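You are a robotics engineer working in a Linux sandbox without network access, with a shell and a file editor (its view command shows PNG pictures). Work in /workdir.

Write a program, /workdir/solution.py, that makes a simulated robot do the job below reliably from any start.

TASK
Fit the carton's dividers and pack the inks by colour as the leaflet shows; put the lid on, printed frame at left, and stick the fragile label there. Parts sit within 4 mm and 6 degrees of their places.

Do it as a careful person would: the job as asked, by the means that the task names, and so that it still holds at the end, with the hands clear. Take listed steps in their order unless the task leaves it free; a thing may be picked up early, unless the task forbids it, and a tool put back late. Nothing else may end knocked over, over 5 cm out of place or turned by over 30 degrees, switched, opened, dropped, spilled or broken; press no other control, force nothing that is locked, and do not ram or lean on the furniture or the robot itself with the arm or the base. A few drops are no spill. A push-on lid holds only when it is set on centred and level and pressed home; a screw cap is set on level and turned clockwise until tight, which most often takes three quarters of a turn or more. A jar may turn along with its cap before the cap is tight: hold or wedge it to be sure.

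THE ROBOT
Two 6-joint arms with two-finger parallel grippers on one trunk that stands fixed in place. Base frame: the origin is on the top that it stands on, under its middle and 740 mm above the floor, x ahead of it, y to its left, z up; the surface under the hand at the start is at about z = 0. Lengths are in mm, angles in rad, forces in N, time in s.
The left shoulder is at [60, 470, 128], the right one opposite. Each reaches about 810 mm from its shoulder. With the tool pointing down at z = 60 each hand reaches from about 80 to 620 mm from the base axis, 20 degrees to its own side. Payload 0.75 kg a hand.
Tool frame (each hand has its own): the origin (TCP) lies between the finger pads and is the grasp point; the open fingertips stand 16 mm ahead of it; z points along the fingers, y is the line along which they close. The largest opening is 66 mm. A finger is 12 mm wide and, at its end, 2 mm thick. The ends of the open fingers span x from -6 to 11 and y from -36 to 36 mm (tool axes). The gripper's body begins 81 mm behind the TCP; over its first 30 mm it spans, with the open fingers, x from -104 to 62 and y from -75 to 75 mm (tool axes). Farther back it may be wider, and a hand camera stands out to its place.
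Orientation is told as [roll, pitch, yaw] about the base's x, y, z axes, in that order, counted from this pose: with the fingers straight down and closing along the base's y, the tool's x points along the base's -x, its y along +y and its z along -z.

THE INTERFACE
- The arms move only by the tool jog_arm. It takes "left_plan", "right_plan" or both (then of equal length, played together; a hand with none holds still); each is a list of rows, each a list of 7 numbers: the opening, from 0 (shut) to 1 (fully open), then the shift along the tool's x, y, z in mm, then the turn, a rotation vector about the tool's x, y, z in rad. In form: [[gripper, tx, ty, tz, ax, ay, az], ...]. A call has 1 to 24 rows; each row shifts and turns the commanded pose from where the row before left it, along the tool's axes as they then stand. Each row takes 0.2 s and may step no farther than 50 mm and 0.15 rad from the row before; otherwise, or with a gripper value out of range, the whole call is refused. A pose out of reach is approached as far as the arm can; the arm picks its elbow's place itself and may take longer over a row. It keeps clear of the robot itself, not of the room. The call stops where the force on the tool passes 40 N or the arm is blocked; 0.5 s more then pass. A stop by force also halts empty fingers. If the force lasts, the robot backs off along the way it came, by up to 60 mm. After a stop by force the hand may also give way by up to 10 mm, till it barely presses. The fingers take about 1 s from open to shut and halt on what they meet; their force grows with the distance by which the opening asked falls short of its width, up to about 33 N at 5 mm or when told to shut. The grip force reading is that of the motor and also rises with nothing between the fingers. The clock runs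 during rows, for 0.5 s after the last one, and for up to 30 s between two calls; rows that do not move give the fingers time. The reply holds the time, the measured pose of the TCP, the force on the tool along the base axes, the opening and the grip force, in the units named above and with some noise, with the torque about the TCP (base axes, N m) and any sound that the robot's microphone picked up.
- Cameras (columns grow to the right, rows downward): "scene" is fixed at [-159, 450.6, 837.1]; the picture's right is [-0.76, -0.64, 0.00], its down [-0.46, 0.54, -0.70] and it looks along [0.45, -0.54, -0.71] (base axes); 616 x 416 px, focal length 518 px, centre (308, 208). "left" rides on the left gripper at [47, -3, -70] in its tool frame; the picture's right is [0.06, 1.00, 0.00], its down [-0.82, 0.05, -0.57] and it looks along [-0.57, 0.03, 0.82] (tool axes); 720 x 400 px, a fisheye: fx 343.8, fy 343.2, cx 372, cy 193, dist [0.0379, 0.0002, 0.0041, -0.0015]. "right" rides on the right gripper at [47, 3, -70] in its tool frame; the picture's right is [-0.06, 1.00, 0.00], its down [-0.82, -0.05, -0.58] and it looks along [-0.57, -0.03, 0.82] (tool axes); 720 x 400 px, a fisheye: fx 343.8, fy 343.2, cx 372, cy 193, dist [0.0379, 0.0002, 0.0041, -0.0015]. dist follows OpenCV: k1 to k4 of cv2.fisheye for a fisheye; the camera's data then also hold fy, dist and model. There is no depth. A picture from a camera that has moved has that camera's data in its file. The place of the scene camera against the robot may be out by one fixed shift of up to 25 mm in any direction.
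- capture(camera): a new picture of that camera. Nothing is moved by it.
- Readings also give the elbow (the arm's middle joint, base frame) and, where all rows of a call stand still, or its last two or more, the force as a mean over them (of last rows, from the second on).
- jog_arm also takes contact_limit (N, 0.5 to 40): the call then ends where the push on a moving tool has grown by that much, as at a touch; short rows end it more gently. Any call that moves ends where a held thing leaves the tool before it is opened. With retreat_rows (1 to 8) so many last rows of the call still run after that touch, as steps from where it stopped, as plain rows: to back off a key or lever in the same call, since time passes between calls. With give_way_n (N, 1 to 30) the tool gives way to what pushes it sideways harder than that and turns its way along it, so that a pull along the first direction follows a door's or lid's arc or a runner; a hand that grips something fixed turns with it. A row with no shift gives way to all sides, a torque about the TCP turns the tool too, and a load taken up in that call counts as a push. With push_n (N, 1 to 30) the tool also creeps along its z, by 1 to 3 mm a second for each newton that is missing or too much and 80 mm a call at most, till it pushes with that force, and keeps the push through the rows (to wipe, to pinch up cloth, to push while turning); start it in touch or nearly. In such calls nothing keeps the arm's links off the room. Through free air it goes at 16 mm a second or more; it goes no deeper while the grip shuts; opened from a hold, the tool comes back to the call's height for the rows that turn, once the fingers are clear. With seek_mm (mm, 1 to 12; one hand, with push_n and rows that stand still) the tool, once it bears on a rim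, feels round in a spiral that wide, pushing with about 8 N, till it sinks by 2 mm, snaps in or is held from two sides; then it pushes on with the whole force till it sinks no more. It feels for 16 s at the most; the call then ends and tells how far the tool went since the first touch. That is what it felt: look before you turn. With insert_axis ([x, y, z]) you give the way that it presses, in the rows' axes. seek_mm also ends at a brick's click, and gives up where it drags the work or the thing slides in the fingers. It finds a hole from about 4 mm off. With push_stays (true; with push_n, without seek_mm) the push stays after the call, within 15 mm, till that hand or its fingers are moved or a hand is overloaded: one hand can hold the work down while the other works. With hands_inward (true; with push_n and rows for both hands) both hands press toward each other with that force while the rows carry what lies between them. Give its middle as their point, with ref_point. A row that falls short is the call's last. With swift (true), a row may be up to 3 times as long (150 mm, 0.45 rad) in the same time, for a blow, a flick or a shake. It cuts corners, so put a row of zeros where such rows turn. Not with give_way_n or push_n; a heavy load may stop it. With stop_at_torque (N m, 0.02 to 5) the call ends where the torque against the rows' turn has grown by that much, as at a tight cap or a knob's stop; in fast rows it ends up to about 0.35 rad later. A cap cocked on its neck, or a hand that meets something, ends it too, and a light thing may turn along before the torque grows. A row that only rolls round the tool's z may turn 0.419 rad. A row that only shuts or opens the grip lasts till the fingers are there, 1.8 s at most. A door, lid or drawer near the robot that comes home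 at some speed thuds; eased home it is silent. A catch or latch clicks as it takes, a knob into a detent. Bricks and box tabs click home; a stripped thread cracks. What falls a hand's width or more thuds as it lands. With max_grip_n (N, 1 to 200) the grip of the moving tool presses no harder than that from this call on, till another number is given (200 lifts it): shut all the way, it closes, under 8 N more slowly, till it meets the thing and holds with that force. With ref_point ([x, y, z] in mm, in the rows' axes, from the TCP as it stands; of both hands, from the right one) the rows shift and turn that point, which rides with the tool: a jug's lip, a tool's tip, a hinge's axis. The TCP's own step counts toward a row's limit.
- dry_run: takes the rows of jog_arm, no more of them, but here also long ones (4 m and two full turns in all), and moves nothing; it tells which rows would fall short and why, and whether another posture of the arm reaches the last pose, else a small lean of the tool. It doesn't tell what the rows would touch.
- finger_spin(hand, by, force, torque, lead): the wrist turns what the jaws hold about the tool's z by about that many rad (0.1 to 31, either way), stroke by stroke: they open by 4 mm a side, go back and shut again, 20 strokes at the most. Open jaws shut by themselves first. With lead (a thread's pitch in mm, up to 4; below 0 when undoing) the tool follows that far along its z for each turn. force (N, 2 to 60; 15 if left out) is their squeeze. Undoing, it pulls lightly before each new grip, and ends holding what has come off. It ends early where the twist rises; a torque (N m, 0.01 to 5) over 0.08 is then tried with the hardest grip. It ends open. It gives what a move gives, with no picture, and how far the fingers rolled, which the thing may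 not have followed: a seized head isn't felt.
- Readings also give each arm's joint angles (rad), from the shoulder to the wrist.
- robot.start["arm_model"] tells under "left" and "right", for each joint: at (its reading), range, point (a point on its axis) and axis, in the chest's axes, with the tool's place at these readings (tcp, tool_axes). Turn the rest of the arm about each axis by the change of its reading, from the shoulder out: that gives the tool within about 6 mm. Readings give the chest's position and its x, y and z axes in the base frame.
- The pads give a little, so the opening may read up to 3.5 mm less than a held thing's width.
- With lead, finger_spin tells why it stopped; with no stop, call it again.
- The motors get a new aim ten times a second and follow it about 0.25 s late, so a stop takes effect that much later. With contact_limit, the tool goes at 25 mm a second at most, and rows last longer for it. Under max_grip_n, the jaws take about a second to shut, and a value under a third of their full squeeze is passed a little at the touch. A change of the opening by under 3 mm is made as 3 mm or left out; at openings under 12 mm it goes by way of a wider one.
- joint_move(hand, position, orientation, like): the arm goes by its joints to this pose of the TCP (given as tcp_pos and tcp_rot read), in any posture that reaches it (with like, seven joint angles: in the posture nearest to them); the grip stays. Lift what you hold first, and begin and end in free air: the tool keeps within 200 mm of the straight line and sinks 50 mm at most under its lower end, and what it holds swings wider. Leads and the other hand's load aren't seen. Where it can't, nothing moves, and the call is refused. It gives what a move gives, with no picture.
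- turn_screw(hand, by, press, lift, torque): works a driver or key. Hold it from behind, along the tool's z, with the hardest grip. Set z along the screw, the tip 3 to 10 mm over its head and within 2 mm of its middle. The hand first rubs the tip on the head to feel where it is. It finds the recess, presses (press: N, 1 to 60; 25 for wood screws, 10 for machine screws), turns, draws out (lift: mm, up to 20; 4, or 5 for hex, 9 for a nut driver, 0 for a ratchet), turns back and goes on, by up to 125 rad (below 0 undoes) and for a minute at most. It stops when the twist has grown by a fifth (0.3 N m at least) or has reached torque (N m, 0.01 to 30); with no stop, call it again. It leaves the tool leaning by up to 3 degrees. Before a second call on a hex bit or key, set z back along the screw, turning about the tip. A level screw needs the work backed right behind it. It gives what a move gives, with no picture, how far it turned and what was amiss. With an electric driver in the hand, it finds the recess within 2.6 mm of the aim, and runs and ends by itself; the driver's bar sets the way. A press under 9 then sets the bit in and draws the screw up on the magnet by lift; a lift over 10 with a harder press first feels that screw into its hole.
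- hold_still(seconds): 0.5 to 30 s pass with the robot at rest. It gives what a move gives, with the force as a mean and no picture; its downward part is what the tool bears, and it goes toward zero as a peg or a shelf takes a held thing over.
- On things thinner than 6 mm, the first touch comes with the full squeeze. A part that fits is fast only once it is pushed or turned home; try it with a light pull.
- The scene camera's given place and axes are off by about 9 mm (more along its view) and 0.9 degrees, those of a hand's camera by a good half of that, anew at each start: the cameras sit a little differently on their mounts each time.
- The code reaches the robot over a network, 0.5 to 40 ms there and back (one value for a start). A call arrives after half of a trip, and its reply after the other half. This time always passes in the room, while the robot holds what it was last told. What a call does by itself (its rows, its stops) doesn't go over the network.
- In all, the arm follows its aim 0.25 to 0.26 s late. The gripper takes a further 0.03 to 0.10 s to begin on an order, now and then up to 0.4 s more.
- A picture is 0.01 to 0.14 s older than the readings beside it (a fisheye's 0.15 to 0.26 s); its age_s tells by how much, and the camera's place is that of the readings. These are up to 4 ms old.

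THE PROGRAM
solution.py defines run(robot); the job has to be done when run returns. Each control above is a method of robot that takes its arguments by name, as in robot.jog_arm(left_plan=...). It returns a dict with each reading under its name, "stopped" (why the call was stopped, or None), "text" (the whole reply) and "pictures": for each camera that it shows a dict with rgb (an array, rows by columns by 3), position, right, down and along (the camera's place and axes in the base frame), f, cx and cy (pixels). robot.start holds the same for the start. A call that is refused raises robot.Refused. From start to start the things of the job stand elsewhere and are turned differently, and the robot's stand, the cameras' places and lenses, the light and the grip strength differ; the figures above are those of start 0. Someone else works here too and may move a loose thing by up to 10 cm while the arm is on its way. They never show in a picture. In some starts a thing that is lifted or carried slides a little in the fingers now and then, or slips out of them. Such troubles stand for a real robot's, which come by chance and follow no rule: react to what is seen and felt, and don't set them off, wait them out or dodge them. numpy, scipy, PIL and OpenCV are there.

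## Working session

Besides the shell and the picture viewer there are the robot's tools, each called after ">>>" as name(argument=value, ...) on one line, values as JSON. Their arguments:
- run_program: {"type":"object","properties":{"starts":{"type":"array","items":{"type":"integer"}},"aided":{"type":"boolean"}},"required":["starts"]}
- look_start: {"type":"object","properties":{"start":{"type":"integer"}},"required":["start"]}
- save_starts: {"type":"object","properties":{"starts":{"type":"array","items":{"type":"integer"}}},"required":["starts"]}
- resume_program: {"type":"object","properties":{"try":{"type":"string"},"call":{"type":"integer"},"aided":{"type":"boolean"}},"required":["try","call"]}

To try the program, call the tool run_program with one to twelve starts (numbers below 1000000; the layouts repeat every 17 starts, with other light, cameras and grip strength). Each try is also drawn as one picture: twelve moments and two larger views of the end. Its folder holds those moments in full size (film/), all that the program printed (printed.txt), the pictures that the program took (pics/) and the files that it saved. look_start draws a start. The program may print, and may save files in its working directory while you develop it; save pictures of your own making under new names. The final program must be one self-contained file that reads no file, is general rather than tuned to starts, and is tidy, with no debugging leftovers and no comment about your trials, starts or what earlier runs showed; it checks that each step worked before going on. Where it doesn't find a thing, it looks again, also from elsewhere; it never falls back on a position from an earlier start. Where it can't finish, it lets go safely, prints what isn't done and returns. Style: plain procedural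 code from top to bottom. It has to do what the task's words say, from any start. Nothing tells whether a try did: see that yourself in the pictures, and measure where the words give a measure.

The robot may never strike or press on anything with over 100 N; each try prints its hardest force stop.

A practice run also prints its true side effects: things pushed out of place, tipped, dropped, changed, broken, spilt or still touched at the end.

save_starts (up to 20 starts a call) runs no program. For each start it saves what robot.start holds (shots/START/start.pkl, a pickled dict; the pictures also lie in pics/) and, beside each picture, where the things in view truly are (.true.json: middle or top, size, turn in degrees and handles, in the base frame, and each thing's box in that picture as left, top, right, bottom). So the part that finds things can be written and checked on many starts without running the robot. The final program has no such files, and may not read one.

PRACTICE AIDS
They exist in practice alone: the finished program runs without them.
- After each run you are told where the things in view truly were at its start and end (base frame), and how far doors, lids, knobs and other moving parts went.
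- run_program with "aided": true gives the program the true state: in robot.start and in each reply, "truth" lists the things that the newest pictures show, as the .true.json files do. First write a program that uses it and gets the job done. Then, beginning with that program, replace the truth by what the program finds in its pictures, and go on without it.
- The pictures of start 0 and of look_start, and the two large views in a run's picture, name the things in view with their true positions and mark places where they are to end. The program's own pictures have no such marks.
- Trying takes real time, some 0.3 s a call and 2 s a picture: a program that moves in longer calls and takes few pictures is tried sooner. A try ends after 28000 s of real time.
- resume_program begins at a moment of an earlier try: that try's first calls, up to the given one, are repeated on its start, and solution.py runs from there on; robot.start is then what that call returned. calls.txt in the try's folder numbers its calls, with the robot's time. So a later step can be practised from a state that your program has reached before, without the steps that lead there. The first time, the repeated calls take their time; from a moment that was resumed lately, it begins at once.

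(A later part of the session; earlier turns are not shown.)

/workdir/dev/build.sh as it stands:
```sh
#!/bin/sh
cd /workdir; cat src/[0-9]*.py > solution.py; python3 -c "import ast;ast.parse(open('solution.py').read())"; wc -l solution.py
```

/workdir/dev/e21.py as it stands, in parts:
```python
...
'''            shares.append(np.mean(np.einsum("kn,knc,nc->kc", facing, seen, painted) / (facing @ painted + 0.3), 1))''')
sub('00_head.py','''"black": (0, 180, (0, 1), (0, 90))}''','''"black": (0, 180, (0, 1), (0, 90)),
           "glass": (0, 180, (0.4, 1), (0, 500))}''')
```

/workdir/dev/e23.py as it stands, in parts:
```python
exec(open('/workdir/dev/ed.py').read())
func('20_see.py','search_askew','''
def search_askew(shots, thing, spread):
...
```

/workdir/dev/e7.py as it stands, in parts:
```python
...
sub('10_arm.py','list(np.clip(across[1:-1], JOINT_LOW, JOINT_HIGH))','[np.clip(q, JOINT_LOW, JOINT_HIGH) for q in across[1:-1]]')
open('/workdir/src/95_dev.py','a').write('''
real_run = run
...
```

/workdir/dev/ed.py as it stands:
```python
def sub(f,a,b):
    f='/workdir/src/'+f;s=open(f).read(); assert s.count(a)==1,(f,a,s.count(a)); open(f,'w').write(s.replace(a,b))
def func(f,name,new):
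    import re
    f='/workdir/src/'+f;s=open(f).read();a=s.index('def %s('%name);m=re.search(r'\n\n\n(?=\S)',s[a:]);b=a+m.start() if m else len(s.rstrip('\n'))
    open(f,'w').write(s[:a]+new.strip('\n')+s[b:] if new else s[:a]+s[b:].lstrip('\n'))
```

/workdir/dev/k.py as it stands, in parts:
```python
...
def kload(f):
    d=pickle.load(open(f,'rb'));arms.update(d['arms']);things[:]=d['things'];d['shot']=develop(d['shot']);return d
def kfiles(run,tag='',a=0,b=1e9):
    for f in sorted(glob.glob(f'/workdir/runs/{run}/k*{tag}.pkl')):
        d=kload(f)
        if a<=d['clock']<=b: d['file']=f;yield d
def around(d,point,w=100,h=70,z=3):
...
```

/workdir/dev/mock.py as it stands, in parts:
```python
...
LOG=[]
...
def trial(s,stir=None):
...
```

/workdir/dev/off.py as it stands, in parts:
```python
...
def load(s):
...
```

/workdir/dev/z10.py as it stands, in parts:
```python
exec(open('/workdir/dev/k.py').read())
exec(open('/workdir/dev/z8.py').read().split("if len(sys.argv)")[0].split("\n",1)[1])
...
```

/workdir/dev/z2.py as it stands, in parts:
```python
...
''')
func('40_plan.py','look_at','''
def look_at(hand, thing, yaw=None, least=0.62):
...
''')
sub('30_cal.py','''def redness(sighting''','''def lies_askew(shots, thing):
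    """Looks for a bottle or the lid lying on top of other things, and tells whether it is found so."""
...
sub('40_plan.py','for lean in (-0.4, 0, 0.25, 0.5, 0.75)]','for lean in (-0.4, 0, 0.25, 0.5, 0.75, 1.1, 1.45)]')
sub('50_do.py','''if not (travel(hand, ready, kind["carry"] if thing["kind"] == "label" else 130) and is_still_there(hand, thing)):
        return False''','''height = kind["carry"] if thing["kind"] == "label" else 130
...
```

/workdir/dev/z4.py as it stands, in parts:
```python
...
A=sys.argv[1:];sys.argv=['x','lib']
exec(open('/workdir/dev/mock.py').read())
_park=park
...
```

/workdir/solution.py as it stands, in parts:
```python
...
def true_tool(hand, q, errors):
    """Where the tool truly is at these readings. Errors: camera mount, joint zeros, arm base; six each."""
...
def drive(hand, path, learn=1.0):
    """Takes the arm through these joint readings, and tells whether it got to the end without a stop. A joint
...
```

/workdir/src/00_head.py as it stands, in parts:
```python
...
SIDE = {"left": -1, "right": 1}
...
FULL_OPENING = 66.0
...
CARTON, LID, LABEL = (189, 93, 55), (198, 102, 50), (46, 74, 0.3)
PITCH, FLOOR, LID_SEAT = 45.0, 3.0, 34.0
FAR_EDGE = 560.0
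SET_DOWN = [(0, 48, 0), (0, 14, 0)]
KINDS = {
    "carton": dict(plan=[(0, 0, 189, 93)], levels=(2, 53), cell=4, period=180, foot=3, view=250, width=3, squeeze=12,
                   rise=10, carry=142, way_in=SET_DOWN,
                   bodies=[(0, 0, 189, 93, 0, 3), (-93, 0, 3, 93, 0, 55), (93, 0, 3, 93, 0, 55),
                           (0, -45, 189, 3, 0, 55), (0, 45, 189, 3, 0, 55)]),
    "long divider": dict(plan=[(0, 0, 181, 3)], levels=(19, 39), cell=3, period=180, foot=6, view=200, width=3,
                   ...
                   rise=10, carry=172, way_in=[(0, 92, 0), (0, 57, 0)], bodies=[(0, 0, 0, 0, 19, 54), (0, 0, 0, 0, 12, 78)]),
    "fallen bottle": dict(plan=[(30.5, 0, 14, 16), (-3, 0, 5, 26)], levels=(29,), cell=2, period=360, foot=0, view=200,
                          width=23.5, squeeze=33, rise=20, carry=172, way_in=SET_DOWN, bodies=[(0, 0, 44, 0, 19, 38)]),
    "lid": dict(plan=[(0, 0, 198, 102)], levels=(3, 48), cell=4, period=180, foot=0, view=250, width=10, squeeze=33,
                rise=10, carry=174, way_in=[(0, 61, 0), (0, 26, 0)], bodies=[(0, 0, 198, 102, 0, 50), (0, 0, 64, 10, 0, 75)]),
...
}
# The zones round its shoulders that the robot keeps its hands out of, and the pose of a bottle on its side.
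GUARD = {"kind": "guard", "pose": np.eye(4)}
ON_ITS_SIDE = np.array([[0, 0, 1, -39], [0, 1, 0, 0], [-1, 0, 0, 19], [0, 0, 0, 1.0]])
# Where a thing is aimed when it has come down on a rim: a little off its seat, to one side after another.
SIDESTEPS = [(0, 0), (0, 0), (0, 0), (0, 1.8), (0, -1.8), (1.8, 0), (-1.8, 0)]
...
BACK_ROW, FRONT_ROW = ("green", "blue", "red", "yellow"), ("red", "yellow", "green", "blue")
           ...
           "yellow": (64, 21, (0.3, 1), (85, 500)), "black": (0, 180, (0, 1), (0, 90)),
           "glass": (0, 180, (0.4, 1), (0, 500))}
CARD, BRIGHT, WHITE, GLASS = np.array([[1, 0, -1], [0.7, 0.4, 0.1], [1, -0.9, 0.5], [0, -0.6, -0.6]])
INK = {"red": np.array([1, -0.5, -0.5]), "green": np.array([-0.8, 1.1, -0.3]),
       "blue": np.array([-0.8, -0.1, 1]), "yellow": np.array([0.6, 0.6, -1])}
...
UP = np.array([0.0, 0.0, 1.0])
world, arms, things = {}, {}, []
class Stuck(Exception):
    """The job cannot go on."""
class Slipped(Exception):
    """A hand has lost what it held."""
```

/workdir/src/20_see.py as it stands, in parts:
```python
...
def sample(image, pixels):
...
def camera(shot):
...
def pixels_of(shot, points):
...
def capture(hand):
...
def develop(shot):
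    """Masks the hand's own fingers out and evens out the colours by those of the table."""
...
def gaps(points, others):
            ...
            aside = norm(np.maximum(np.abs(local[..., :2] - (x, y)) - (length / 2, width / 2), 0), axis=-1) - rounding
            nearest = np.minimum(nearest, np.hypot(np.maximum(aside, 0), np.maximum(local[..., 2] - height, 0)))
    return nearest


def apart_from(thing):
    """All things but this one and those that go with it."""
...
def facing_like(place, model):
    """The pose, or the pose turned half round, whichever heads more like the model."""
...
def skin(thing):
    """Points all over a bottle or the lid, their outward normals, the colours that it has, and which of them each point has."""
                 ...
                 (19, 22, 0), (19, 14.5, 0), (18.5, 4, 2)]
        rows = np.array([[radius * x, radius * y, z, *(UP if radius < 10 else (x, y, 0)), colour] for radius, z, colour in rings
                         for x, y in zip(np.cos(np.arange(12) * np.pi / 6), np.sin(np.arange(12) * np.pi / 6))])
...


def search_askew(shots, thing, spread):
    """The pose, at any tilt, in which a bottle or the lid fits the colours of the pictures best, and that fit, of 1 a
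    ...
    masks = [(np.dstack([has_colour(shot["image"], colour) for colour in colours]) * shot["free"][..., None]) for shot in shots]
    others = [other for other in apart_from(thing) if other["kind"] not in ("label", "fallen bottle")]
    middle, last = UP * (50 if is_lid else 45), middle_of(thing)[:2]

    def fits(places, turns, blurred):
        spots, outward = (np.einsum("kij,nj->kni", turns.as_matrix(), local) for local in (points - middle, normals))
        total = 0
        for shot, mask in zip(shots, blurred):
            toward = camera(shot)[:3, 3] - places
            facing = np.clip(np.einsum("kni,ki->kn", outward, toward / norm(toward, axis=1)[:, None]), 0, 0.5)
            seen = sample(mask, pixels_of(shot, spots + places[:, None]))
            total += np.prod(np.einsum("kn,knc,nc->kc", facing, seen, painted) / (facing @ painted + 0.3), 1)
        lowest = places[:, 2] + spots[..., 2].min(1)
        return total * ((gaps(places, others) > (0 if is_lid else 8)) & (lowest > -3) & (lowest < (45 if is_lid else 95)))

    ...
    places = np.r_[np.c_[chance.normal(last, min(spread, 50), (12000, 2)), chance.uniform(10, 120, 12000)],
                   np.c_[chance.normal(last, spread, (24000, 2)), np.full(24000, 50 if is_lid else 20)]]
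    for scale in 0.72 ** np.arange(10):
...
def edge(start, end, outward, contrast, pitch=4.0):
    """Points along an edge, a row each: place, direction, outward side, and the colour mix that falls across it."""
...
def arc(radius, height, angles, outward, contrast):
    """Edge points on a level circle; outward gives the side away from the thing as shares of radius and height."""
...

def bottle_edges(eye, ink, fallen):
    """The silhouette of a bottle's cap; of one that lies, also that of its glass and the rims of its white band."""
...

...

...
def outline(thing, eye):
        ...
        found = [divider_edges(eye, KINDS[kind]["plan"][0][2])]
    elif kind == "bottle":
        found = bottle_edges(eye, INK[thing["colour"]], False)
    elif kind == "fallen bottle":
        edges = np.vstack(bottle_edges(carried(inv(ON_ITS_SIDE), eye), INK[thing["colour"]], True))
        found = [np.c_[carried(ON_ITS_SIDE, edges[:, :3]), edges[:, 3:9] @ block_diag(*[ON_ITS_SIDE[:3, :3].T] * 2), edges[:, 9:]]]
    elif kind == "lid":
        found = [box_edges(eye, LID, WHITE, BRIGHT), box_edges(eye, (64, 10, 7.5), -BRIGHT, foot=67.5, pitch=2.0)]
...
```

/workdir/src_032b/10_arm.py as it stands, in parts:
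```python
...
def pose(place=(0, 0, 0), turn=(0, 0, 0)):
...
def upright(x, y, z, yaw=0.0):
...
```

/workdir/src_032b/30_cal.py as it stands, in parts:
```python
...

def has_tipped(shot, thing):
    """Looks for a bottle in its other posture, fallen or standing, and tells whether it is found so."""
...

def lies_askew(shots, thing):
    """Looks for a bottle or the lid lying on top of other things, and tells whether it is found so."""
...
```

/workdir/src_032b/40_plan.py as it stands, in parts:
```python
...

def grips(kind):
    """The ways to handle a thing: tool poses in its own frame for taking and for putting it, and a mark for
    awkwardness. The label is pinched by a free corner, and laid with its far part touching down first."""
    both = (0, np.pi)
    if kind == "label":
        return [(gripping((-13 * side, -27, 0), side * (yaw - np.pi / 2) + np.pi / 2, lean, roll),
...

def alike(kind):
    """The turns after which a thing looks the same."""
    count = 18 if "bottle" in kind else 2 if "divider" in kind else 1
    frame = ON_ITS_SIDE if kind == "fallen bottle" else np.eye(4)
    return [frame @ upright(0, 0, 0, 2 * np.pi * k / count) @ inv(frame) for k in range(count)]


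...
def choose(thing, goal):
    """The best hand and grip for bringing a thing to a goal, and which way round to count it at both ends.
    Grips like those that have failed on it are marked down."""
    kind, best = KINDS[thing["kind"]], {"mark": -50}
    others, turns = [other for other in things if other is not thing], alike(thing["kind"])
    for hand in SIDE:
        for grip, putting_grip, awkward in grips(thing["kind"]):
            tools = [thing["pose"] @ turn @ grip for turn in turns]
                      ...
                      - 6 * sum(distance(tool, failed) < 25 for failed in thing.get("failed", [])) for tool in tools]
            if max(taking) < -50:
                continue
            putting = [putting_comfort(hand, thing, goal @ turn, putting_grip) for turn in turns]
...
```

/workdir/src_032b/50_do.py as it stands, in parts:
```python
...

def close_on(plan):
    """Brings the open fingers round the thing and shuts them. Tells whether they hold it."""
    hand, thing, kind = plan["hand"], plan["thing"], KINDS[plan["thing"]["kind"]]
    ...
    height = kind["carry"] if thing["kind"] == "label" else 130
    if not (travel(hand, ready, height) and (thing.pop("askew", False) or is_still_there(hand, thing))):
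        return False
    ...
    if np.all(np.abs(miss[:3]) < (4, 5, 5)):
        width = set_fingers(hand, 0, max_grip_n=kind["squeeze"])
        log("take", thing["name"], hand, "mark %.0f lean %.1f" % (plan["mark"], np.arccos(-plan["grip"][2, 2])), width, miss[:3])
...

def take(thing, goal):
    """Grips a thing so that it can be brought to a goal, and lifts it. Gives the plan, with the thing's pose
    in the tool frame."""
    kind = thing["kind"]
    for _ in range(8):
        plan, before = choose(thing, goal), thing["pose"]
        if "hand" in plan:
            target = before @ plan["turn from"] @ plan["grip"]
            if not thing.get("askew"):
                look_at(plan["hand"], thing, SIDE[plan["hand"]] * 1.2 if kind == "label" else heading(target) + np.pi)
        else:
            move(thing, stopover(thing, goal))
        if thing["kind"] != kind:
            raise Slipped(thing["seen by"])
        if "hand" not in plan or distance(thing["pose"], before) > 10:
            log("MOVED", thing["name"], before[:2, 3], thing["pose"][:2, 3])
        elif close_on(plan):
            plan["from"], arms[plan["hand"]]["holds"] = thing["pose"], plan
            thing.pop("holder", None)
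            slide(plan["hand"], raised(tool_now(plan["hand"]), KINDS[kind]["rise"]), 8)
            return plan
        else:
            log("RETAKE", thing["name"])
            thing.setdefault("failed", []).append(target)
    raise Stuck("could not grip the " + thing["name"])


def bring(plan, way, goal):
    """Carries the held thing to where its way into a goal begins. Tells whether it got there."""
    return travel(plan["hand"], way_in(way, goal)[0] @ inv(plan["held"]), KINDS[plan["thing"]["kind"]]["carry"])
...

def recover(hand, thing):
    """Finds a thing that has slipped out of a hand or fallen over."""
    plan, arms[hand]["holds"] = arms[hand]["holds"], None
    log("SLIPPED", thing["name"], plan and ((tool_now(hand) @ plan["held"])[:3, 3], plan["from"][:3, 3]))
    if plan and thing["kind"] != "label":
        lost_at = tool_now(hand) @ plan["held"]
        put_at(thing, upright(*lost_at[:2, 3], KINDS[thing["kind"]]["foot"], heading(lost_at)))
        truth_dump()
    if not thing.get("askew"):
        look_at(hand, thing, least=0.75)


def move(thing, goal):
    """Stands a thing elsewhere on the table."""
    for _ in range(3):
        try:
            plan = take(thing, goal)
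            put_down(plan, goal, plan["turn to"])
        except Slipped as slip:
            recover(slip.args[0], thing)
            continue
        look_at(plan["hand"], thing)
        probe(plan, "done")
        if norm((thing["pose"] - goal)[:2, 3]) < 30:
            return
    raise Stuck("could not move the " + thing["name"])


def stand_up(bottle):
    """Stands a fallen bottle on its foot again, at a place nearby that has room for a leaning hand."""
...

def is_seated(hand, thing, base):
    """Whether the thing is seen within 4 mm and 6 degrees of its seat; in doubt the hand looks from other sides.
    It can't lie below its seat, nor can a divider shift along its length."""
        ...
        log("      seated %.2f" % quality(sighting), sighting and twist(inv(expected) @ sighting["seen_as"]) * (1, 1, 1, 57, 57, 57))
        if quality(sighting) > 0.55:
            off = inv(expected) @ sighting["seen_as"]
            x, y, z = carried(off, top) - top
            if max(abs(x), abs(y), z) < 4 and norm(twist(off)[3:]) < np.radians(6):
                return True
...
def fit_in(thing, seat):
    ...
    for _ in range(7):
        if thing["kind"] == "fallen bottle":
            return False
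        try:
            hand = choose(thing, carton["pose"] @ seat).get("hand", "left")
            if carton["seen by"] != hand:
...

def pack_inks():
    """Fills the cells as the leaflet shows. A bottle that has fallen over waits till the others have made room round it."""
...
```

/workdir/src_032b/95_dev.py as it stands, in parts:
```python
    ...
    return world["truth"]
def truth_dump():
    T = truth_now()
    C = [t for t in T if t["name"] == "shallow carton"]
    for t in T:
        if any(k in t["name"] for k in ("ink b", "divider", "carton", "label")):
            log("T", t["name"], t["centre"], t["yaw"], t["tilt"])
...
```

```bash
cd /workdir && cat > dev/e24.py <<'E'
exec(open('/workdir/dev/ed.py').read())
# head
sub('00_head.py','''    "fallen bottle": dict(plan=[(30.5, 0, 14, 16), (-3, 0, 5, 26)], levels=(29,), cell=2, period=360, foot=0, view=200,
                          width=23.5, squeeze=33, rise=20, carry=172, way_in=SET_DOWN, bodies=[(0, 0, 44, 0, 19, 38)]),
''','')
sub('00_head.py','''# The zones round its shoulders that the robot keeps its hands out of, and the pose of a bottle on its side.''','''# The zones round its shoulders that the robot keeps its hands out of.''')
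sub('00_head.py','''ON_ITS_SIDE = np.array([[0, 0, 1, -39], [0, 1, 0, 0], [-1, 0, 0, 19], [0, 0, 0, 1.0]])
''','')
sub('00_head.py','''CARD, BRIGHT, WHITE, GLASS = np.array([[1, 0, -1], [0.7, 0.4, 0.1], [1, -0.9, 0.5], [0, -0.6, -0.6]])''','''CARD, BRIGHT, WHITE = np.array([[1, 0, -1], [0.7, 0.4, 0.1], [1, -0.9, 0.5]])''')
# see
sub('20_see.py','''            nearest = np.minimum(nearest, np.hypot(np.maximum(aside, 0), np.maximum(local[..., 2] - height, 0)))''',
'''            beyond = np.maximum(local[..., 2] - height, -local[..., 2] if other.get("askew") else 0)
            nearest = np.minimum(nearest, np.hypot(np.maximum(aside, 0), np.maximum(beyond, 0)))''')
func('20_see.py','middle_of','''
def middle_of(thing, share=0.6):
    return carried(thing["pose"], UP * KINDS[thing["kind"]]["bodies"][-1][5] * share)


def in_carton(points, height):
    """Whether points lie within the carton's walls, and below that height."""
    return np.all(np.abs(carried(inv(world["carton"]["pose"]), points)) < (CARTON[0] / 2, CARTON[1] / 2, height), axis=-1)
''')
sub('20_see.py','''*(UP if radius < 10 else (x, y, 0)), colour]''','''*(UP if radius < 10 else (x, y, 0.4 * (z > 40))), colour]''')
sub('20_see.py','''    others = [other for other in apart_from(thing) if other["kind"] not in ("label", "fallen bottle")]
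    middle, last = UP * (50 if is_lid else 45), middle_of(thing)[:2]
''','''    others = [other for other in apart_from(thing) if other["kind"] not in ("label", "bottle")
              or (other["kind"], other["colour"]) == (thing["kind"], thing["colour"])]
    middle, last = UP * 46, middle_of(thing)[:2]
''')
sub('20_see.py','''        total = 0
        for shot, mask in zip(shots, blurred):
            toward = camera(shot)[:3, 3] - places
            facing = np.clip(np.einsum("kni,ki->kn", outward, toward / norm(toward, axis=1)[:, None]), 0, 0.5)
            seen = sample(mask, pixels_of(shot, spots + places[:, None]))
            total += np.prod(np.einsum("kn,knc,nc->kc", facing, seen, painted) / (facing @ painted + 0.3), 1)
        lowest = places[:, 2] + spots[..., 2].min(1)
''','''        spots += places[:, None]
        total, shows, lowest = 0, ~in_carton(spots, 40), spots[..., 2].min(1)
        for shot, mask in zip(shots, blurred):
            toward = camera(shot)[:3, 3] - places
            facing = shows * np.clip(np.einsum("kni,ki->kn", outward, toward / norm(toward, axis=1)[:, None]), 0, 0.5)
            agreeing = np.einsum("kn,knc,nc->kc", facing, sample(mask, pixels_of(shot, spots)), painted)
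            total += np.prod((agreeing + 0.15 * (np.array(colours) == "white")) / (facing @ painted + 0.3), 1)
''')
sub('20_see.py','''np.full(24000, 50 if is_lid else 20)''','''np.full(24000, 46 if is_lid else 20)''')
func('20_see.py','arc','')
func('20_see.py','bottle_edges','''
def cap_edges(eye, ink):
    """The silhouette of a bottle's cap: its two sides, and the far part of its top's rim."""
    toward, grazing = np.arctan2(eye[1], eye[0]), np.arccos(min(1, CAP_RADIUS / np.hypot(*eye[:2])))
    angles = toward + np.r_[grazing, -grazing, np.linspace(1.45, 2 * np.pi - 1.45, 18)]
    sides, rim = np.split(np.c_[np.cos(angles), np.sin(angles), 0 * angles], [2])
    return ([edge(out * CAP_RADIUS + 61 * UP, out * CAP_RADIUS + 78 * UP, out, ink, 2.5) for out in sides]
            + [np.c_[rim * CAP_RADIUS + 78 * UP, np.cross(UP, rim), rim, np.tile(ink + 0.3 * BRIGHT, (len(rim), 1))]])
''')
sub('00_head.py','''PITCH, FLOOR, LID_SEAT = 45.0, 3.0, 34.0''','''PITCH, FLOOR, LID_SEAT, CAP_RADIUS = 45.0, 3.0, 34.0, 11.7''')
sub('20_see.py','''        found = bottle_edges(eye, INK[thing["colour"]], False)
    elif kind == "fallen bottle":
        edges = np.vstack(bottle_edges(carried(inv(ON_ITS_SIDE), eye), INK[thing["colour"]], True))
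        found = [np.c_[carried(ON_ITS_SIDE, edges[:, :3]), edges[:, 3:9] @ block_diag(*[ON_ITS_SIDE[:3, :3].T] * 2), edges[:, 9:]]]
''','''        found = cap_edges(eye, INK[thing["colour"]])
''')
# cal
func('30_cal.py','has_tipped','')
func('30_cal.py','lies_askew','')
# plan
sub('40_plan.py','def grips(kind):','def grips(thing):')
sub('40_plan.py','''    both = (0, np.pi)
''','''    kind, both = thing["kind"], (0, np.pi)
''')
sub('40_plan.py','''    if kind == "bottle":
        ways = [((0, 0, 68), 0, lean) for lean in (-0.4, 0, 0.2, 0.4, 0.6)]
    elif kind == "fallen bottle":
        return [(gripping((29, 0, 19), yaw, lean * way),) * 2 + (10 * abs(lean - 0.7),)
                for yaw, way in ((0, -1), (np.pi, 1)) for lean in (-0.4, 0, 0.25, 0.5, 0.75, 1.1, 1.45)]
''','''    if kind == "bottle" and thing.get("askew"):
        return [(gripping((0, 0, 68), 0, lean * way),) * 2 + (10 * abs(lean - 0.87),)
                for way in (1, -1) for lean in (0.1, 0.45, 0.8, 1.05, 1.3, 1.57, 1.95)]
    if kind == "bottle":
        ways = [((0, 0, 68), 0, lean) for lean in (-0.4, 0, 0.2, 0.4, 0.6)]
''')
func('40_plan.py','alike','''
def alike(kind):
    """The turns after which a thing looks the same."""
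    count = 18 if kind == "bottle" else 2 if "divider" in kind else 1
    return [upright(0, 0, 0, 2 * np.pi * k / count) for k in range(count)]
''')
sub('40_plan.py','in grips(thing["kind"]):','in grips(thing):')
func('40_plan.py','look_at','''
def views(hand, point, nearest, yaw):
    """Takes pictures of a point, as many as are asked for: from close by, then from farther off and from other sides."""
    arms[hand]["opening"] = FULL_OPENING
    for reach, side in ((nearest, 0), (290, 0), (290, 1.6), (330, -1.6), (330, np.pi)):
        ways = [(turn, lean) for turn in np.radians(np.arange(-180, 180, 20)) for lean in (0, 0.25, 0.5)]
        tools = [viewpoint(hand, point, reach, yaw + side + turn, lean) for turn, lean in ways]
        marks = [comfort(hand, tool, FULL_OPENING, things) - 5 * abs(turn) - 14 * lean for tool, (turn, lean) in zip(tools, ways)]
        if max(marks) > -50 and travel(hand, tools[np.argmax(marks)], 140 + 30 * any(thing.get("askew") for thing in things)):
            yield develop(capture(hand))


def find_fallen(thing):
    """Finds a bottle or the lid however it has come to lie. Pictures round its last place, or else of the whole
    table, give a guess; pictures round that guess settle it. Gives the last picture."""
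    fit = 1
    for _ in range(5):
        last, hand = middle_of(thing), "left" if thing["pose"][1, 3] > 60 else "right"
        shots = list(views(hand, last, 220, SIDE[hand] * 0.9)) if fit > 0.25 else [develop(shot) for shot in take_pictures(0)]
        for shot in shots: keep("fallen", shot, thing)
        place, fit = search_askew(shots, thing, 100 if len(shots) < 6 else 250)
        log("NOTE askew", thing["name"], len(shots), "fit %.2f" % fit, carried(place, UP * 39), "tilt %.0f yaw %.0f" % (np.degrees(np.arccos(place[2, 2])), np.degrees(np.arctan2(place[1, 2], place[0, 2]))))
        truth_dump(thing)
        thing.update(pose=facing_like(place, thing["pose"]), askew=True)
        if fit > 1 and norm(middle_of(thing) - last) < 60 and len(shots) < 6:
            if place[2, 2] > 0.96 and place[2, 3] < 8 and not in_carton(place[:3, 3], 99):
                thing.update(pose=upright(*middle_of(thing)[:2], 0, heading(thing["pose"])), askew=False)
            return shots[-1]
    raise Stuck("lost sight of the " + thing["name"])


def look_at(hand, thing, yaw=None, least=0.62):
    """Finds a thing anew, and gives the picture."""
    yaw, thing["seen by"] = heading(tool_now(hand)) + np.pi if yaw is None else yaw, hand
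    for shot in views(hand, middle_of(thing, 0.8), KINDS[thing["kind"]]["view"], yaw):
        keep("look", shot, thing)
        if refresh(shot, thing, least):
            return shot
    if thing["kind"] not in ("bottle", "lid"):
        raise Stuck("lost sight of the " + thing["name"])
    return find_fallen(thing)
''')
# do
sub('50_do.py','''def close_on(plan):
    """Brings the open fingers round the thing and shuts them. Tells whether they hold it."""''','''def close_on(plan, check):
    """Brings the open fingers round the thing, with or without a last check, and shuts them. Tells whether they hold it."""''')
sub('50_do.py','''    if not (travel(hand, ready, height) and (thing.pop("askew", False) or is_still_there(hand, thing))):''','''    if not travel(hand, ready, height) or (check and not is_still_there(hand, thing)):''')
sub('50_do.py','''max_grip_n=kind["squeeze"])''','''max_grip_n=33 if thing.get("askew") else kind["squeeze"])''')
func('50_do.py','take','''
def take(thing, goal):
    """Grips a thing so that it can be brought to a goal, and lifts it. Gives the plan, with the thing's pose
    in the tool frame."""
    askew = thing.get("askew", False)
    for _ in range(8):
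        plan, before = choose(thing, goal), thing["pose"]
        if "hand" not in plan:
            move(thing, stopover(thing, goal))
            continue
        hand, target = plan["hand"], before @ plan["turn from"] @ plan["grip"]
        if not askew:
            look_at(hand, thing, SIDE[hand] * 1.2 if thing["kind"] == "label" else heading(target) + np.pi)
            if thing.get("askew"):
                raise Slipped(hand)
        if distance(thing["pose"], before) > 10:
            log("MOVED", thing["name"], before[:2, 3], thing["pose"][:2, 3])
            continue
        if close_on(plan, not askew):
            plan["from"], arms[hand]["holds"], thing["askew"] = thing["pose"], plan, False
            thing.pop("holder", None)
            slide(hand, raised(tool_now(hand), KINDS[thing["kind"]]["rise"]), 8)
            return plan
        log("RETAKE", thing["name"])
        thing.setdefault("failed", []).append(target)
        if askew:
            raise Slipped(hand)
    raise Stuck("could not grip the " + thing["name"])
''')
func('50_do.py','recover','''
def recover(hand, thing):
    """Finds a thing that has slipped out of a hand or has got away from it."""
    plan, arms[hand]["holds"] = arms[hand]["holds"], None
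    log("SLIPPED", thing["name"], plan and ((tool_now(hand) @ plan["held"])[:3, 3], plan["from"][:3, 3]))
    if plan and thing["kind"] != "label":
        lost_at = tool_now(hand) @ plan["held"]
        put_at(thing, upright(*lost_at[:2, 3], KINDS[thing["kind"]]["foot"], heading(lost_at)))
        world["knocked"] = True
    if thing["kind"] in ("bottle", "lid"):
        find_fallen(thing)
    else:
        look_at(hand, thing, least=0.75)
''')
func('50_do.py','move','''
def move(thing, goal):
    """Stands a thing elsewhere on the table."""
    for _ in range(5):
        try:
            plan = take(thing, goal)
            put_down(plan, goal, plan["turn to"])
        except Slipped as slip:
            recover(slip.args[0], thing)
            continue
        look_at(plan["hand"], thing)
        probe(plan, "done")
        if norm((thing["pose"] - goal)[:2, 3]) < 30 and not thing["askew"]:
            return
    raise Stuck("could not move the " + thing["name"])
''')
func('50_do.py','stand_up','''
def stand_up(thing):
    """Stands a thing that lies askew on its foot again, at a place nearby that has room for a leaning hand."""
    places = (free_places(thing, 40) or free_places(thing, 10))[:160:7]
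    if not places:
        raise Stuck("no room to stand the " + thing["name"] + " up")
    move(thing, max(places, key=lambda place: choose(thing, place)["mark"]))
''')
sub('50_do.py','''def is_seated(hand, thing, base):
    """Whether the thing is seen within 4 mm and 6 degrees of its seat; in doubt the hand looks from other sides.''','''def is_seated(hand, thing, base, degrees=6):
    """Whether the thing is seen within 4 mm and that many degrees of its seat; in doubt the hand looks from other sides.''')
sub('50_do.py','np.radians(6):','np.radians(degrees):')
sub('50_do.py','''        if thing["kind"] == "fallen bottle":
            return False
        try:
''','''        if thing.get("askew"):
            if thing["kind"] == "bottle":
                return False
            stand_up(thing)
        try:
''')
func('50_do.py','pack_inks','''
def square_dividers():
    """A falling bottle can turn a short divider in its slot. Shutting the fingers on it sets it square again."""
    for short in [thing for thing in things if thing["kind"] == "short divider"]:
        plan = choose(short, short["pose"])
        for _ in range(3):
            if "hand" not in plan or is_seated(plan["hand"], short, world["carton"], 3.5):
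                break
            log("NOTE square")
            if close_on(plan, False):
                arms[plan["hand"]]["holds"] = plan
                let_go(plan["hand"])
    truth_dump(short)


def pack_inks():
    """Fills the cells as the leaflet shows. A bottle that has fallen over on the table waits till the others have made
    room round it; one that has fallen on the carton is taken off at once."""
    bottles = [thing for thing in things if thing["kind"] == "bottle"]
    seats = [(row[k], upright((k - 1.5) * PITCH, y * PITCH, FLOOR))
             for row, y in ((BACK_ROW, 0.5), (FRONT_ROW, -0.5)) for k in (3, 2, 1, 0)]
    for _ in range(40):
        ready = [(i, k) for i, (colour, _) in enumerate(seats) for k, bottle in enumerate(bottles)
                 if bottle["colour"] == colour and not bottle.get("askew")]
        on_top = [bottle for bottle in bottles if bottle.get("askew") and middle_of(bottle)[2] > 35]
        if on_top:
            stand_up(on_top[0])
        elif world.pop("knocked", False):
            square_dividers()
        elif not ready:
            find_fallen(bottles[0])
            stand_up(bottles[0])
        elif fit_in(bottles[ready[0][1]], seats[ready[0][0]][1]):
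            del seats[ready[0][0]], bottles[ready[0][1]]
        if not seats:
            return
    raise Stuck("could not pack the " + bottles[0]["name"])
''')
func('95_dev.py','truth_dump','') if 0 else None
sub('95_dev.py','''def truth_dump():
    T = truth_now()
    C = [t for t in T if t["name"] == "shallow carton"]
    for t in T:
        if any(k in t["name"] for k in ("ink b", "divider", "carton", "label")):''','''def truth_dump(thing=None):
    T = truth_now()
    C = [t for t in T if t["name"] == "shallow carton"]
    if thing:
        U = [t for t in T if t["name"].startswith(NAMES.get(thing["kind"], thing["name"])) and (thing["kind"] != "bottle" or t["tilt"] > 3 or norm(t["centre"] - middle_of(thing)) < 40)]
        off = C[0]["centre"] - carried(world["carton"]["pose"], UP * 27.5) if C else 0
        return log("   TRUE", [(t["centre"] - off, round(t["yaw"] - (C[0]["yaw"] + 90 if C and "div" in t["name"] else 0)), t["tilt"]) for t in U])
    for t in T:
        if any(k in t["name"] for k in ("ink b", "divider", "carton", "label")):''')
E
python3 dev/e24.py && grep -n "fallen bottle\|ON_ITS\|GLASS\|arc(" src/*.py; cat dev/mock.py | head -80
```

```text
"""Kinematic mock: runs the real program logic with perfect vision, reports near misses of hands / held things."""
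import sys
ARG=sys.argv[1:]
__name__='x';exec(open('/workdir/dev/u6.py').read());exec(open('/workdir/src/90_run.py').read())
LOG=[]
def log(*a):
    if str(a[0]).strip()[:4] in('NOTE','STUC','RETA','MOVE','BLOC','STOP'): LOG.append(' '.join(str(x) for x in a)[:70])
keep=probe=dump=checkpoint=truth_dump=dev_start=lambda *a:None
class Mock:
    class Refused(Exception): pass
    def __init__(s):
        s.q={h:np.array([0,-.05,1.45,0,1.77,0]) for h in SIDE};s.aim={h:forward(h,s.q[h]) for h in SIDE};s.op={h:66. for h in SIDE};s.t=0;s.near={}
        s.start=s.reply()
    def reply(s):
        r=dict(stopped=None,text='',clock=s.t)
        for h,side in SIDE.items():
            T=forward(h,s.q[h])@pointing((0,0,0),0)
            r.update({h+'_tcp_pos':T[:3,3],h+'_tcp_rot':Rotation.from_matrix(T[:3,:3]).as_euler('xyz'),h+'_opening':s.op[h],h+'_joint angles':np.insert(s.q[h]*[side,1,1,side,1,side],2,0)})
        return r
    def note(s,k,v):
        if v<s.near.get(k,(99,))[0]: s.near[k]=(v,s.t,[f.name for f in __import__('traceback').extract_stack() if f.name in('look_at','watch','close_on','bring','lower','park','let_go','stick_label','rub_down','take')][-1:])
    def check(s,h):
        T=forward(h,s.q[h]);p=arms[h]['holds'];c,r=hand_balls(T,s.op[h])
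        for o in things:
            if o['kind'] not in KINDS or (p and o is p['thing']) or o is world.get('busy'): continue
            s.note(h[0]+' hand/'+o.get('name',o['kind'])[:12],np.min(gaps(c,[o])-r))
            if p and o['kind'] in('bottle','feeder','trunk','lid') and 'holder' not in o or p and o['kind']=='feeder' and p['thing']['kind']!='label':
                s.note(p['thing']['kind']+'/'+o['kind'],room_for(p['thing'],T@p['held'],[o]) if p['thing']['kind']!='bottle' else gaps(carried(T@p['held'],arc(19,0,np.arange(8)*.785,(1,0),CARD)[:,:3]),[o]).min()-.01)
        s.note('hands',hand_gap(T,forward(OTHER[h],s.q[OTHER[h]]),30))
        s.note('leaflet',np.min(600+.4*c[:,2]-c[:,0]-r+np.maximum(c[:,2]-r-260,0)*9))
    def jog_arm(s,left_plan=None,right_plan=None,**o):
        h,rows=('left',left_plan) if left_plan else('right',right_plan)
        assert 1<=len(rows)<=24
        for row in rows:
            assert norm(row[1:4])<=50 and norm(row[4:])<=.15 and 0<=row[0]<=1,row
            s.aim[h]=s.aim[h]@pose(row[1:4],row[4:]);q=inverse(h,s.aim[h],s.q[h]);s.t+=.2
            if np.any(q<JOINT_LOW-.2)|np.any(q>JOINT_HIGH+.13) or distance(forward(h,q),s.aim[h])>3: LOG.append('LIMIT %s %s'%(h,q.round(1)));s.aim[h]=forward(h,s.q[h]);break
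            s.q[h]=q-lead(h,q,arms[h]['way']);p=arms[h]['holds']
            s.op[h]=row[0]*66 if row[0] else KINDS[p['thing']['kind']]['width'] if p else KINDS[world['busy']['kind']]['width'] if o else s.op[h] if s.op[h]<24 else 0
            s.check(h)
        s.t+=.5
        return s.reply()
    def joint_move(s,hand,position,orientation,like):
        side=SIDE[hand];s.q[hand]=np.array(like)[[0,1,3,4,5,6]]*[side,1,1,side,1,side];s.aim[hand]=forward(hand,s.q[hand]+lead(hand,s.q[hand],np.sign(s.q[hand]-arms[hand]['at'])));return s.reply()
def capture(hand): return dict(hand=hand,q=joints(hand))
develop=lambda s:s
refresh=lambda *a:True
def is_still_there(hand,thing):
    world['busy']=thing
    if thing['kind']=='label': watch(OTHER[hand],thing['pose'][:3,3],220)
    return True
measure_held=measure_label=lambda *a:None
def is_seated(hand,thing,base): look_at(hand,base);return True
def trial(s,stir=None):
    layout(s);LOG.clear()
    for t in things:
        if t['kind']=='carton': t['seen by']='left'
    L=[t for t in things if 'divider' in t['kind']];things[:]=[t for t in things if 'divider' not in t['kind']]+sorted(L,key=lambda t:-t['pose'][0,3])
    if stir: stir()
    global survey
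    survey=lambda:world.update(dbg=0) or world['carton'].update(print=0) or world['lid'].update(print=0)
    m=Mock();run(m)
    print(s,'%.0fs'%m.t,LOG[:6],' '.join('[%s %.0f@%.0f %s]'%(k,v[0],v[1],''.join(v[2])) for k,v in m.near.items() if v[0]<(0 if 'hand/' in k else 6) and not any(x in k for x in('hand/short','hand/long','hand/shallow','hand/fragile','hand/rack'))))
if ARG and ARG[0]!='lib':
    for s in ARG: trial(int(s))
```

```bash
cd /workdir && cat > dev/e25.py <<'E'
exec(open('/workdir/dev/ed.py').read())
sub('40_plan.py',''', 140 + 30 * any(thing.get("askew") for thing in things)):''','''):''')
sub('40_plan.py','''        thing.update(pose=facing_like(place, thing["pose"]), askew=True)
''','''        if fit > 0.25:
            thing.update(pose=facing_like(place, thing["pose"]), askew=True)
''')
sub('40_plan.py','''    Grips like those that have failed on it are marked down."""
    kind, best = KINDS[thing["kind"]], {"mark": -50}
''','''    Grips like those that have failed on it are marked down. For a fallen thing the fingers may brush its neighbours."""
    kind, best = KINDS[thing["kind"]], {"mark": -135 if thing.get("askew") else -50}
''')
sub('40_plan.py','''            if max(taking) < -50:
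''','''            if max(taking) + 12 < best["mark"]:
''')
sub('50_do.py','''    askew = thing.get("askew", False)
    for _ in range(8):
        plan, before = choose(thing, goal), thing["pose"]
        if "hand" not in plan:
''','''    for _ in range(8):
        plan, before, askew = choose(thing, goal), thing["pose"], thing.get("askew")
        if "hand" not in plan and askew:
            break
        if "hand" not in plan:
''')
sub('50_do.py','''        if quality(sighting) > 0.55:
            off =''','''        if quality(sighting) > 0.55 and not thing.get("askew"):
            off =''')
s=open('/workdir/dev/mock.py').read()
s=s.replace("arc(19,0,np.arange(8)*.785,(1,0),CARD)[:,:3]","np.c_[19*np.cos(np.arange(8)*.785),19*np.sin(np.arange(8)*.785),np.zeros(8)]").replace("def is_seated(hand,thing,base):","def is_seated(hand,thing,base,degrees=6):")
open('/workdir/dev/mock.py','w').write(s)
E
python3 dev/e25.py; cat > dev/z12.py <<'E'
import sys;sys.argv=['x','lib']
exec(open('/workdir/dev/mock.py').read())
# mock with drops: each bottle slips once and is "found" at a made-up pose
R=np.random.default_rng(1)
_tr=take_route
def take_route(hand,path):
    p=arms[hand]['holds'];t=p and p['thing']
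    if p and t['kind'] in('bottle','lid') and not t.get('dropped') and (t['kind']=='lid' or R.random()<.4):
        t['dropped']=True;C=world['carton']['pose']
        t['true']=p['from']@pose((0,0,5),(0,.3,0)) if t['kind']=='lid' else (C@upright(40,10,65,R.uniform(0,6))@pose(turn=(0,1.1,0))@pose((0,0,-39)) if R.random()<.5 else p['from']@upright(10,0,19,R.uniform(0,6))@pose(turn=(0,1.57,0))@pose((0,0,-39)))
        raise Slipped(hand)
    _tr(hand,path)
def search_askew(shots,thing,spread): return thing['true'],2
_ci=close_on
def close_on(plan,check):
    world['busy']=plan['thing'];return _ci(plan,check)
_is=is_seated;cnt=[0]
def is_seated(h,t,b,d=6):
    cnt[0]+=d<6
    return _is(h,t,b) and (d==6 or cnt[0]%4!=1)
t=time.time();trial(5);print(time.time()-t);print('\n'.join(LOG))
E
python3 dev/z12.py; python3 dev/z10.py
```

```text
5 961s ['NOTE askew blue ink bottle 5 fit 2.00 [ 161.27 -128.75   19.  ] tilt 9', 'NOTE square', 'NOTE askew red ink bottle 5 fit 2.00 [ 465.31 -528.17   19.  ] tilt 90', 'NOTE askew blue ink bottle 5 fit 2.00 [ 161.27 -128.75   19.  ] tilt 9', 'NOTE askew red ink bottle 5 fit 2.00 [ 465.31 -528.17   19.  ] tilt 90', 'NOTE askew carton lid 5 fit 2.00 [532.31 140.32  42.26] tilt 17 yaw 15'] [l hand/carton lid -4@891 rub_down] [r hand/carton lid -4@850 stick_label]
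39.511839628219604
NOTE askew blue ink bottle 5 fit 2.00 [ 161.27 -128.75   19.  ] tilt 9
NOTE square
NOTE askew red ink bottle 5 fit 2.00 [ 465.31 -528.17   19.  ] tilt 90
NOTE askew blue ink bottle 5 fit 2.00 [ 161.27 -128.75   19.  ] tilt 9
NOTE askew red ink bottle 5 fit 2.00 [ 465.31 -528.17   19.  ] tilt 90
NOTE askew carton lid 5 fit 2.00 [532.31 140.32  42.26] tilt 17 yaw 15Traceback (most recent call last):
  File "/workdir/dev/z10.py", line 9, in <module>
    t=time.time();P,f=search_askew(shots,thing,120);print(run,len(shots),'%.1fs fit %.2f'%(time.time()-t,f),carried(P,UP*39),p,'tilt %.0f'%np.degrees(np.arccos(P[2,2])))
                      ~~~~~~~~~~~~^^^^^^^^^^^^^^^^^
  File "<string>", line 546, in search_askew
  File "<string>", line 532, in fits
  File "<string>", line 561, in in_carton
KeyError: 'carton'
```

```bash
cd /workdir && python3 - <<'E'
s=open('dev/k.py').read()
s=s.replace("d['shot']=develop(d['shot']);return d","""d['shot']=develop(d['shot'])
    for t in things+[d['thing']]:
        if t['kind']=='fallen bottle': t.update(kind='bottle',askew=True,pose=t['pose']@np.array([[0,0,1,-39],[0,1,0,0],[-1,0,0,19],[0,0,0,1.]]))
        if t['kind']=='carton': world['carton']=t
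    return d""")
open('dev/k.py','w').write(s)
E
python3 dev/z10.py
```

```text
033_start0 5 5.4s fit 1.39 [396.46  37.9   17.49] (395, 43, 20) tilt 104
033_start3 5 5.9s fit 0.72 [ 400.11 -119.96   16.77] (401, -120, 19) tilt 103
033_start6 5 5.7s fit 2.13 [308.86 -86.44  21.13] (315, -86, 22) tilt 97
033_start4 5 5.9s fit 0.85 [353.2  -32.34  46.3 ] (159, -66, 19) tilt 101
033_start1 4 4.2s fit 2.13 [280.22 -88.08  70.33] (285, -86, 71) tilt 59
033_start0 5 4.8s fit 2.63 [276.08 -15.94  69.64] (277, -16, 70) tilt 68
033_start3 5 5.7s fit 2.93 [292.5  -51.3   66.07] (292, -53, 67) tilt 60
033_start0 4 4.8s fit 1.14 [ 461.93 -165.85   15.57] (457, -161, 19) tilt 100
033_start2 4 5.2s fit 0.64 [ 168.   -160.17   15.87] (168, -156, 19) tilt 92
033_start4 4 4.9s fit 0.42 [ 428.47 -188.51   15.51] (427, -185, 19) tilt 96
033_start4 3 4.0s fit 0.41 [414.09   4.66  76.66] (68, -233, 19) tilt 61
032_start45 5 5.9s fit 2.19 [279.27  24.16  71.96] (0, 0, 0) tilt 59
032_start41 5 2.5s fit 2.34 [276.24 -44.85  66.02] (0, 0, 0) tilt 62
```

```bash
cd /workdir && cat > dev/e26.py <<'E'
exec(open('/workdir/dev/ed.py').read())
sub('20_see.py','''    others = [other for other in apart_from(thing) if other["kind"] not in ("label", "bottle")
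              or (other["kind"], other["colour"]) == (thing["kind"], thing["colour"])]
''','''    for twin in [other for other in apart_from(thing) if other.get("name") == thing["name"]]:
        for shot, mask in zip(shots, masks):
            cv2.fillConvexPoly(mask, cv2.convexHull(pixels_of(shot, carried(twin["pose"], points)).astype(np.int32)), 0)
    others = [other for other in apart_from(thing) if other["kind"] not in ("label", "bottle")]
''')
func('40_plan.py','find_fallen','''
def find_fallen(thing):
    """Finds a bottle or the lid however it has come to lie. Pictures round its last place, or else of the whole
    table, give a guess; pictures round that guess settle it. Gives the last picture."""
    wide = False
    for _ in range(6):
        last, hand = middle_of(thing), "left" if thing["pose"][1, 3] > 60 else "right"
        shots = [develop(shot) for shot in take_pictures(0)] if wide else list(views(hand, last, 220, SIDE[hand] * 0.9))
        for shot in shots: keep("fallen", shot, thing)
        place, fit = search_askew(shots, thing, 250 if wide else 100)
        log("NOTE askew", thing["name"], len(shots), "fit %.2f" % fit, carried(place, UP * 39), "tilt %.0f yaw %.0f" % (np.degrees(np.arccos(place[2, 2])), np.degrees(np.arctan2(place[1, 2], place[0, 2]))))
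        truth_dump(thing)
        if fit > 0.25:
            thing.update(pose=facing_like(place, thing["pose"]), askew=True)
        settled = not wide and norm(middle_of(thing) - last) < 60
        if settled and fit > 1:
            if place[2, 2] > 0.96 and place[2, 3] < 8 and not in_carton(place[:3, 3], 99):
                thing.update(pose=upright(*middle_of(thing)[:2], 0, heading(thing["pose"])), askew=False)
            return shots[-1]
        wide = settled
    raise Stuck("lost sight of the " + thing["name"])
''')
E
python3 dev/e26.py; python3 dev/z10.py; python3 dev/z12.py | head -3
cat > dev/x13.py <<'E'

# ---- EXPERIMENT: let go of some things on the way to practise the recovery
_take_route = take_route
DROP = np.random.default_rng(int(time.time() * 1000) % 100000)
def take_route(hand, path):
    plan = arms[hand]["holds"]
    thing = plan and plan["thing"]
    if not plan or thing["kind"] not in ("bottle", "lid") or thing.get("dropped"):
        return _take_route(hand, path)
    local = [(inv(world["carton"]["pose"]) @ true_tool(hand, q, arms[hand]["errors"]) @ plan["held"])[:3, 3] for q in path]
    over = [k for k, p in enumerate(local) if abs(p[0]) < 94 and abs(p[1]) < 46]
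    if not over or over[0] == 0:
        return _take_route(hand, path)
    thing["dropped"] = True
    if thing["kind"] == "bottle" and DROP.random() > 0.4:
        return _take_route(hand, path)
    at = int(DROP.integers(0, len(path) + 2))
    def feed():
        for k, q in enumerate(path + path[-1:] * 3):
            if k >= at: arms[hand]["opening"] = plan["width"] + 12
            yield q
    log("NOTE DROP", thing["name"], at, len(path), local[min(at, len(local) - 1)])
    drive(hand, feed())
    raise Slipped(hand)
E
sh dev/build.sh; cat dev/x13.py >> solution.py
```

```text
033_start0 5 4.6s fit 1.39 [396.65  38.31  17.57] (395, 43, 20) tilt 104
033_start3 5 4.3s fit 0.72 [ 400.11 -119.96   16.77] (401, -120, 19) tilt 103
033_start6 5 4.9s fit 2.13 [308.86 -86.44  21.13] (315, -86, 22) tilt 97
033_start4 5 5.3s fit 0.76 [293.44  55.52  36.34] (159, -66, 19) tilt 32
033_start1 4 4.3s fit 2.13 [280.22 -88.08  70.33] (285, -86, 71) tilt 59
033_start0 5 5.0s fit 2.62 [276.43 -15.6   69.35] (277, -16, 70) tilt 68
033_start3 5 5.1s fit 2.93 [292.5  -51.3   66.07] (292, -53, 67) tilt 60
033_start0 4 4.9s fit 1.14 [ 461.93 -165.85   15.57] (457, -161, 19) tilt 100
033_start2 4 4.9s fit 0.64 [ 168.   -160.17   15.87] (168, -156, 19) tilt 92
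033_start4 4 4.8s fit 0.42 [ 427.91 -189.04   15.58] (427, -185, 19) tilt 95
033_start4 3 4.2s fit 0.38 [ 605.04 -102.03   31.58] (68, -233, 19) tilt 58
032_start45 5 5.8s fit 2.19 [279.27  24.16  71.96] (0, 0, 0) tilt 59
032_start41 5 2.6s fit 2.34 [276.24 -44.85  66.02] (0, 0, 0) tilt 62
5 961s ['NOTE askew blue ink bottle 5 fit 2.00 [ 161.27 -128.75   19.  ] tilt 9', 'NOTE square', 'NOTE askew red ink bottle 5 fit 2.00 [ 465.31 -528.17   19.  ] tilt 90', 'NOTE askew blue ink bottle 5 fit 2.00 [ 161.27 -128.75   19.  ] tilt 9', 'NOTE askew red ink bottle 5 fit 2.00 [ 465.31 -528.17   19.  ] tilt 90', 'NOTE askew carton lid 5 fit 2.00 [532.31 140.32  42.26] tilt 17 yaw 15'] [l hand/carton lid -4@891 rub_down] [r hand/carton lid -4@850 stick_label]
37.37767171859741
NOTE askew blue ink bottle 5 fit 2.00 [ 161.27 -128.75   19.  ] tilt 9
1617 solution.py
```

```bash
cd /workdir && cat > dev/z13.py <<'E'
exec(open('/workdir/dev/k.py').read())
# HSV of cap / glass / mat samples, over many starts
import collections
S=collections.defaultdict(list)
for r in sorted(glob.glob('/workdir/runs/03[123]_*')):
    for f in sorted(glob.glob(r+'/k*look.pkl')):
        d=pickle.load(open(f,'rb'))
        if d['thing']['kind']!='bottle' or d['clock']<300: continue
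        if len(S[r,d['thing']['colour']]): continue
        d=kload(f);t=d['thing'];sh=d['shot']
        if not refresh.__call__(sh,t,.9) if 0 else quality(sight_at(sh,t,t['pose']))<.9: continue
        t['pose']=standing([sight_at(sh,t,t['pose'])],t['pose'])
        pts,nrm,cols,paint=skin(t);tw=camera(sh)[:3,3]-t['pose'][:3,3];fa=nrm@t['pose'][:3,:3].T@tw/norm(tw)>.3
        px=pixels_of(sh,carried(t['pose'],pts));hsv=cv2.cvtColor(sh['image'],cv2.COLOR_RGB2HSV)
        v=sample(hsv,px)
        S[r,t['colour']].append((np.percentile(v[fa&paint[:,1],2],15),np.median(v[fa&paint[:,1],2]),np.median(v[fa&paint[:,2],2]),np.median(v[fa&paint[:,2],1])))
for c in INK:
    A=np.array([v[0] for k,v in S.items() if k[1]==c and v]);print(c,len(A));print(np.percentile(A,[0,10,50,90,100],axis=0).T)
E
python3 dev/z13.py
```

```text
red 26
[[ 94.04  99.03 109.64 129.4  139.99]
 [114.49 128.41 144.36 164.53 189.26]
 [ 32.75  37.71  43.76  48.05  51.33]
 [  0.61   0.65   0.74   0.79   0.86]]
green 20
[[ 70.43  74.15  82.92 102.68 119.86]
 [ 91.8   97.2  115.86 134.43 137.46]
 [ 21.2   26.4   30.48  34.93  39.07]
 [  0.55   0.57   0.66   0.72   0.77]]
blue 22
[[ 78.36  89.17  95.11 111.47 128.7 ]
 [109.88 114.78 134.48 147.38 168.3 ]
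 [ 25.5   29.94  36.53  42.5   48.91]
 [  0.56   0.65   0.71   0.77   0.81]]
yellow 28
[[132.59 142.9  156.51 186.91 206.19]
 [150.96 165.84 175.05 212.93 234.96]
 [ 86.31  97.39 114.8  132.24 142.77]
 [  0.77   0.8    0.84   0.89   0.91]]
```

```bash
cd /workdir && sed -i 's/"glass": (0, 180, (0.4, 1), (0, 500))/"glass": (0, 180, (0.5, 1), (0, 160))/' src/00_head.py && python3 dev/z10.py; sh dev/build.sh; cat dev/x13.py >> solution.py
```

```text
033_start0 5 5.6s fit 1.13 [397.15  38.17  17.13] (395, 43, 20) tilt 103
033_start3 5 5.5s fit 0.60 [ 399.44 -120.5    17.14] (401, -120, 19) tilt 103
033_start6 5 5.0s fit 1.68 [308.47 -85.71  22.15] (315, -86, 22) tilt 96
033_start4 5 5.0s fit 0.61 [293.74  55.34  36.22] (159, -66, 19) tilt 33
033_start1 4 4.9s fit 1.75 [280.59 -87.76  70.05] (285, -86, 71) tilt 59
033_start0 5 5.7s fit 1.86 [248.41 -18.09  39.75] (277, -16, 70) tilt 13
033_start3 5 5.9s fit 1.47 [292.26 -51.89  66.02] (292, -53, 67) tilt 63
033_start0 4 5.1s fit 0.94 [ 462.19 -166.27   15.44] (457, -161, 19) tilt 97
033_start2 4 4.9s fit 0.46 [ 168.72 -159.66   15.39] (168, -156, 19) tilt 96
033_start4 4 4.4s fit 0.21 [ 427.73 -190.08   15.49] (427, -185, 19) tilt 95
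033_start4 3 3.9s fit 0.35 [ 603.33 -101.5    31.84] (68, -233, 19) tilt 58
032_start45 5 5.4s fit 1.87 [257.53  23.73  37.76] (0, 0, 0) tilt 19
032_start41 5 2.5s fit 2.34 [276.24 -44.85  66.02] (0, 0, 0) tilt 62
1617 solution.py
```

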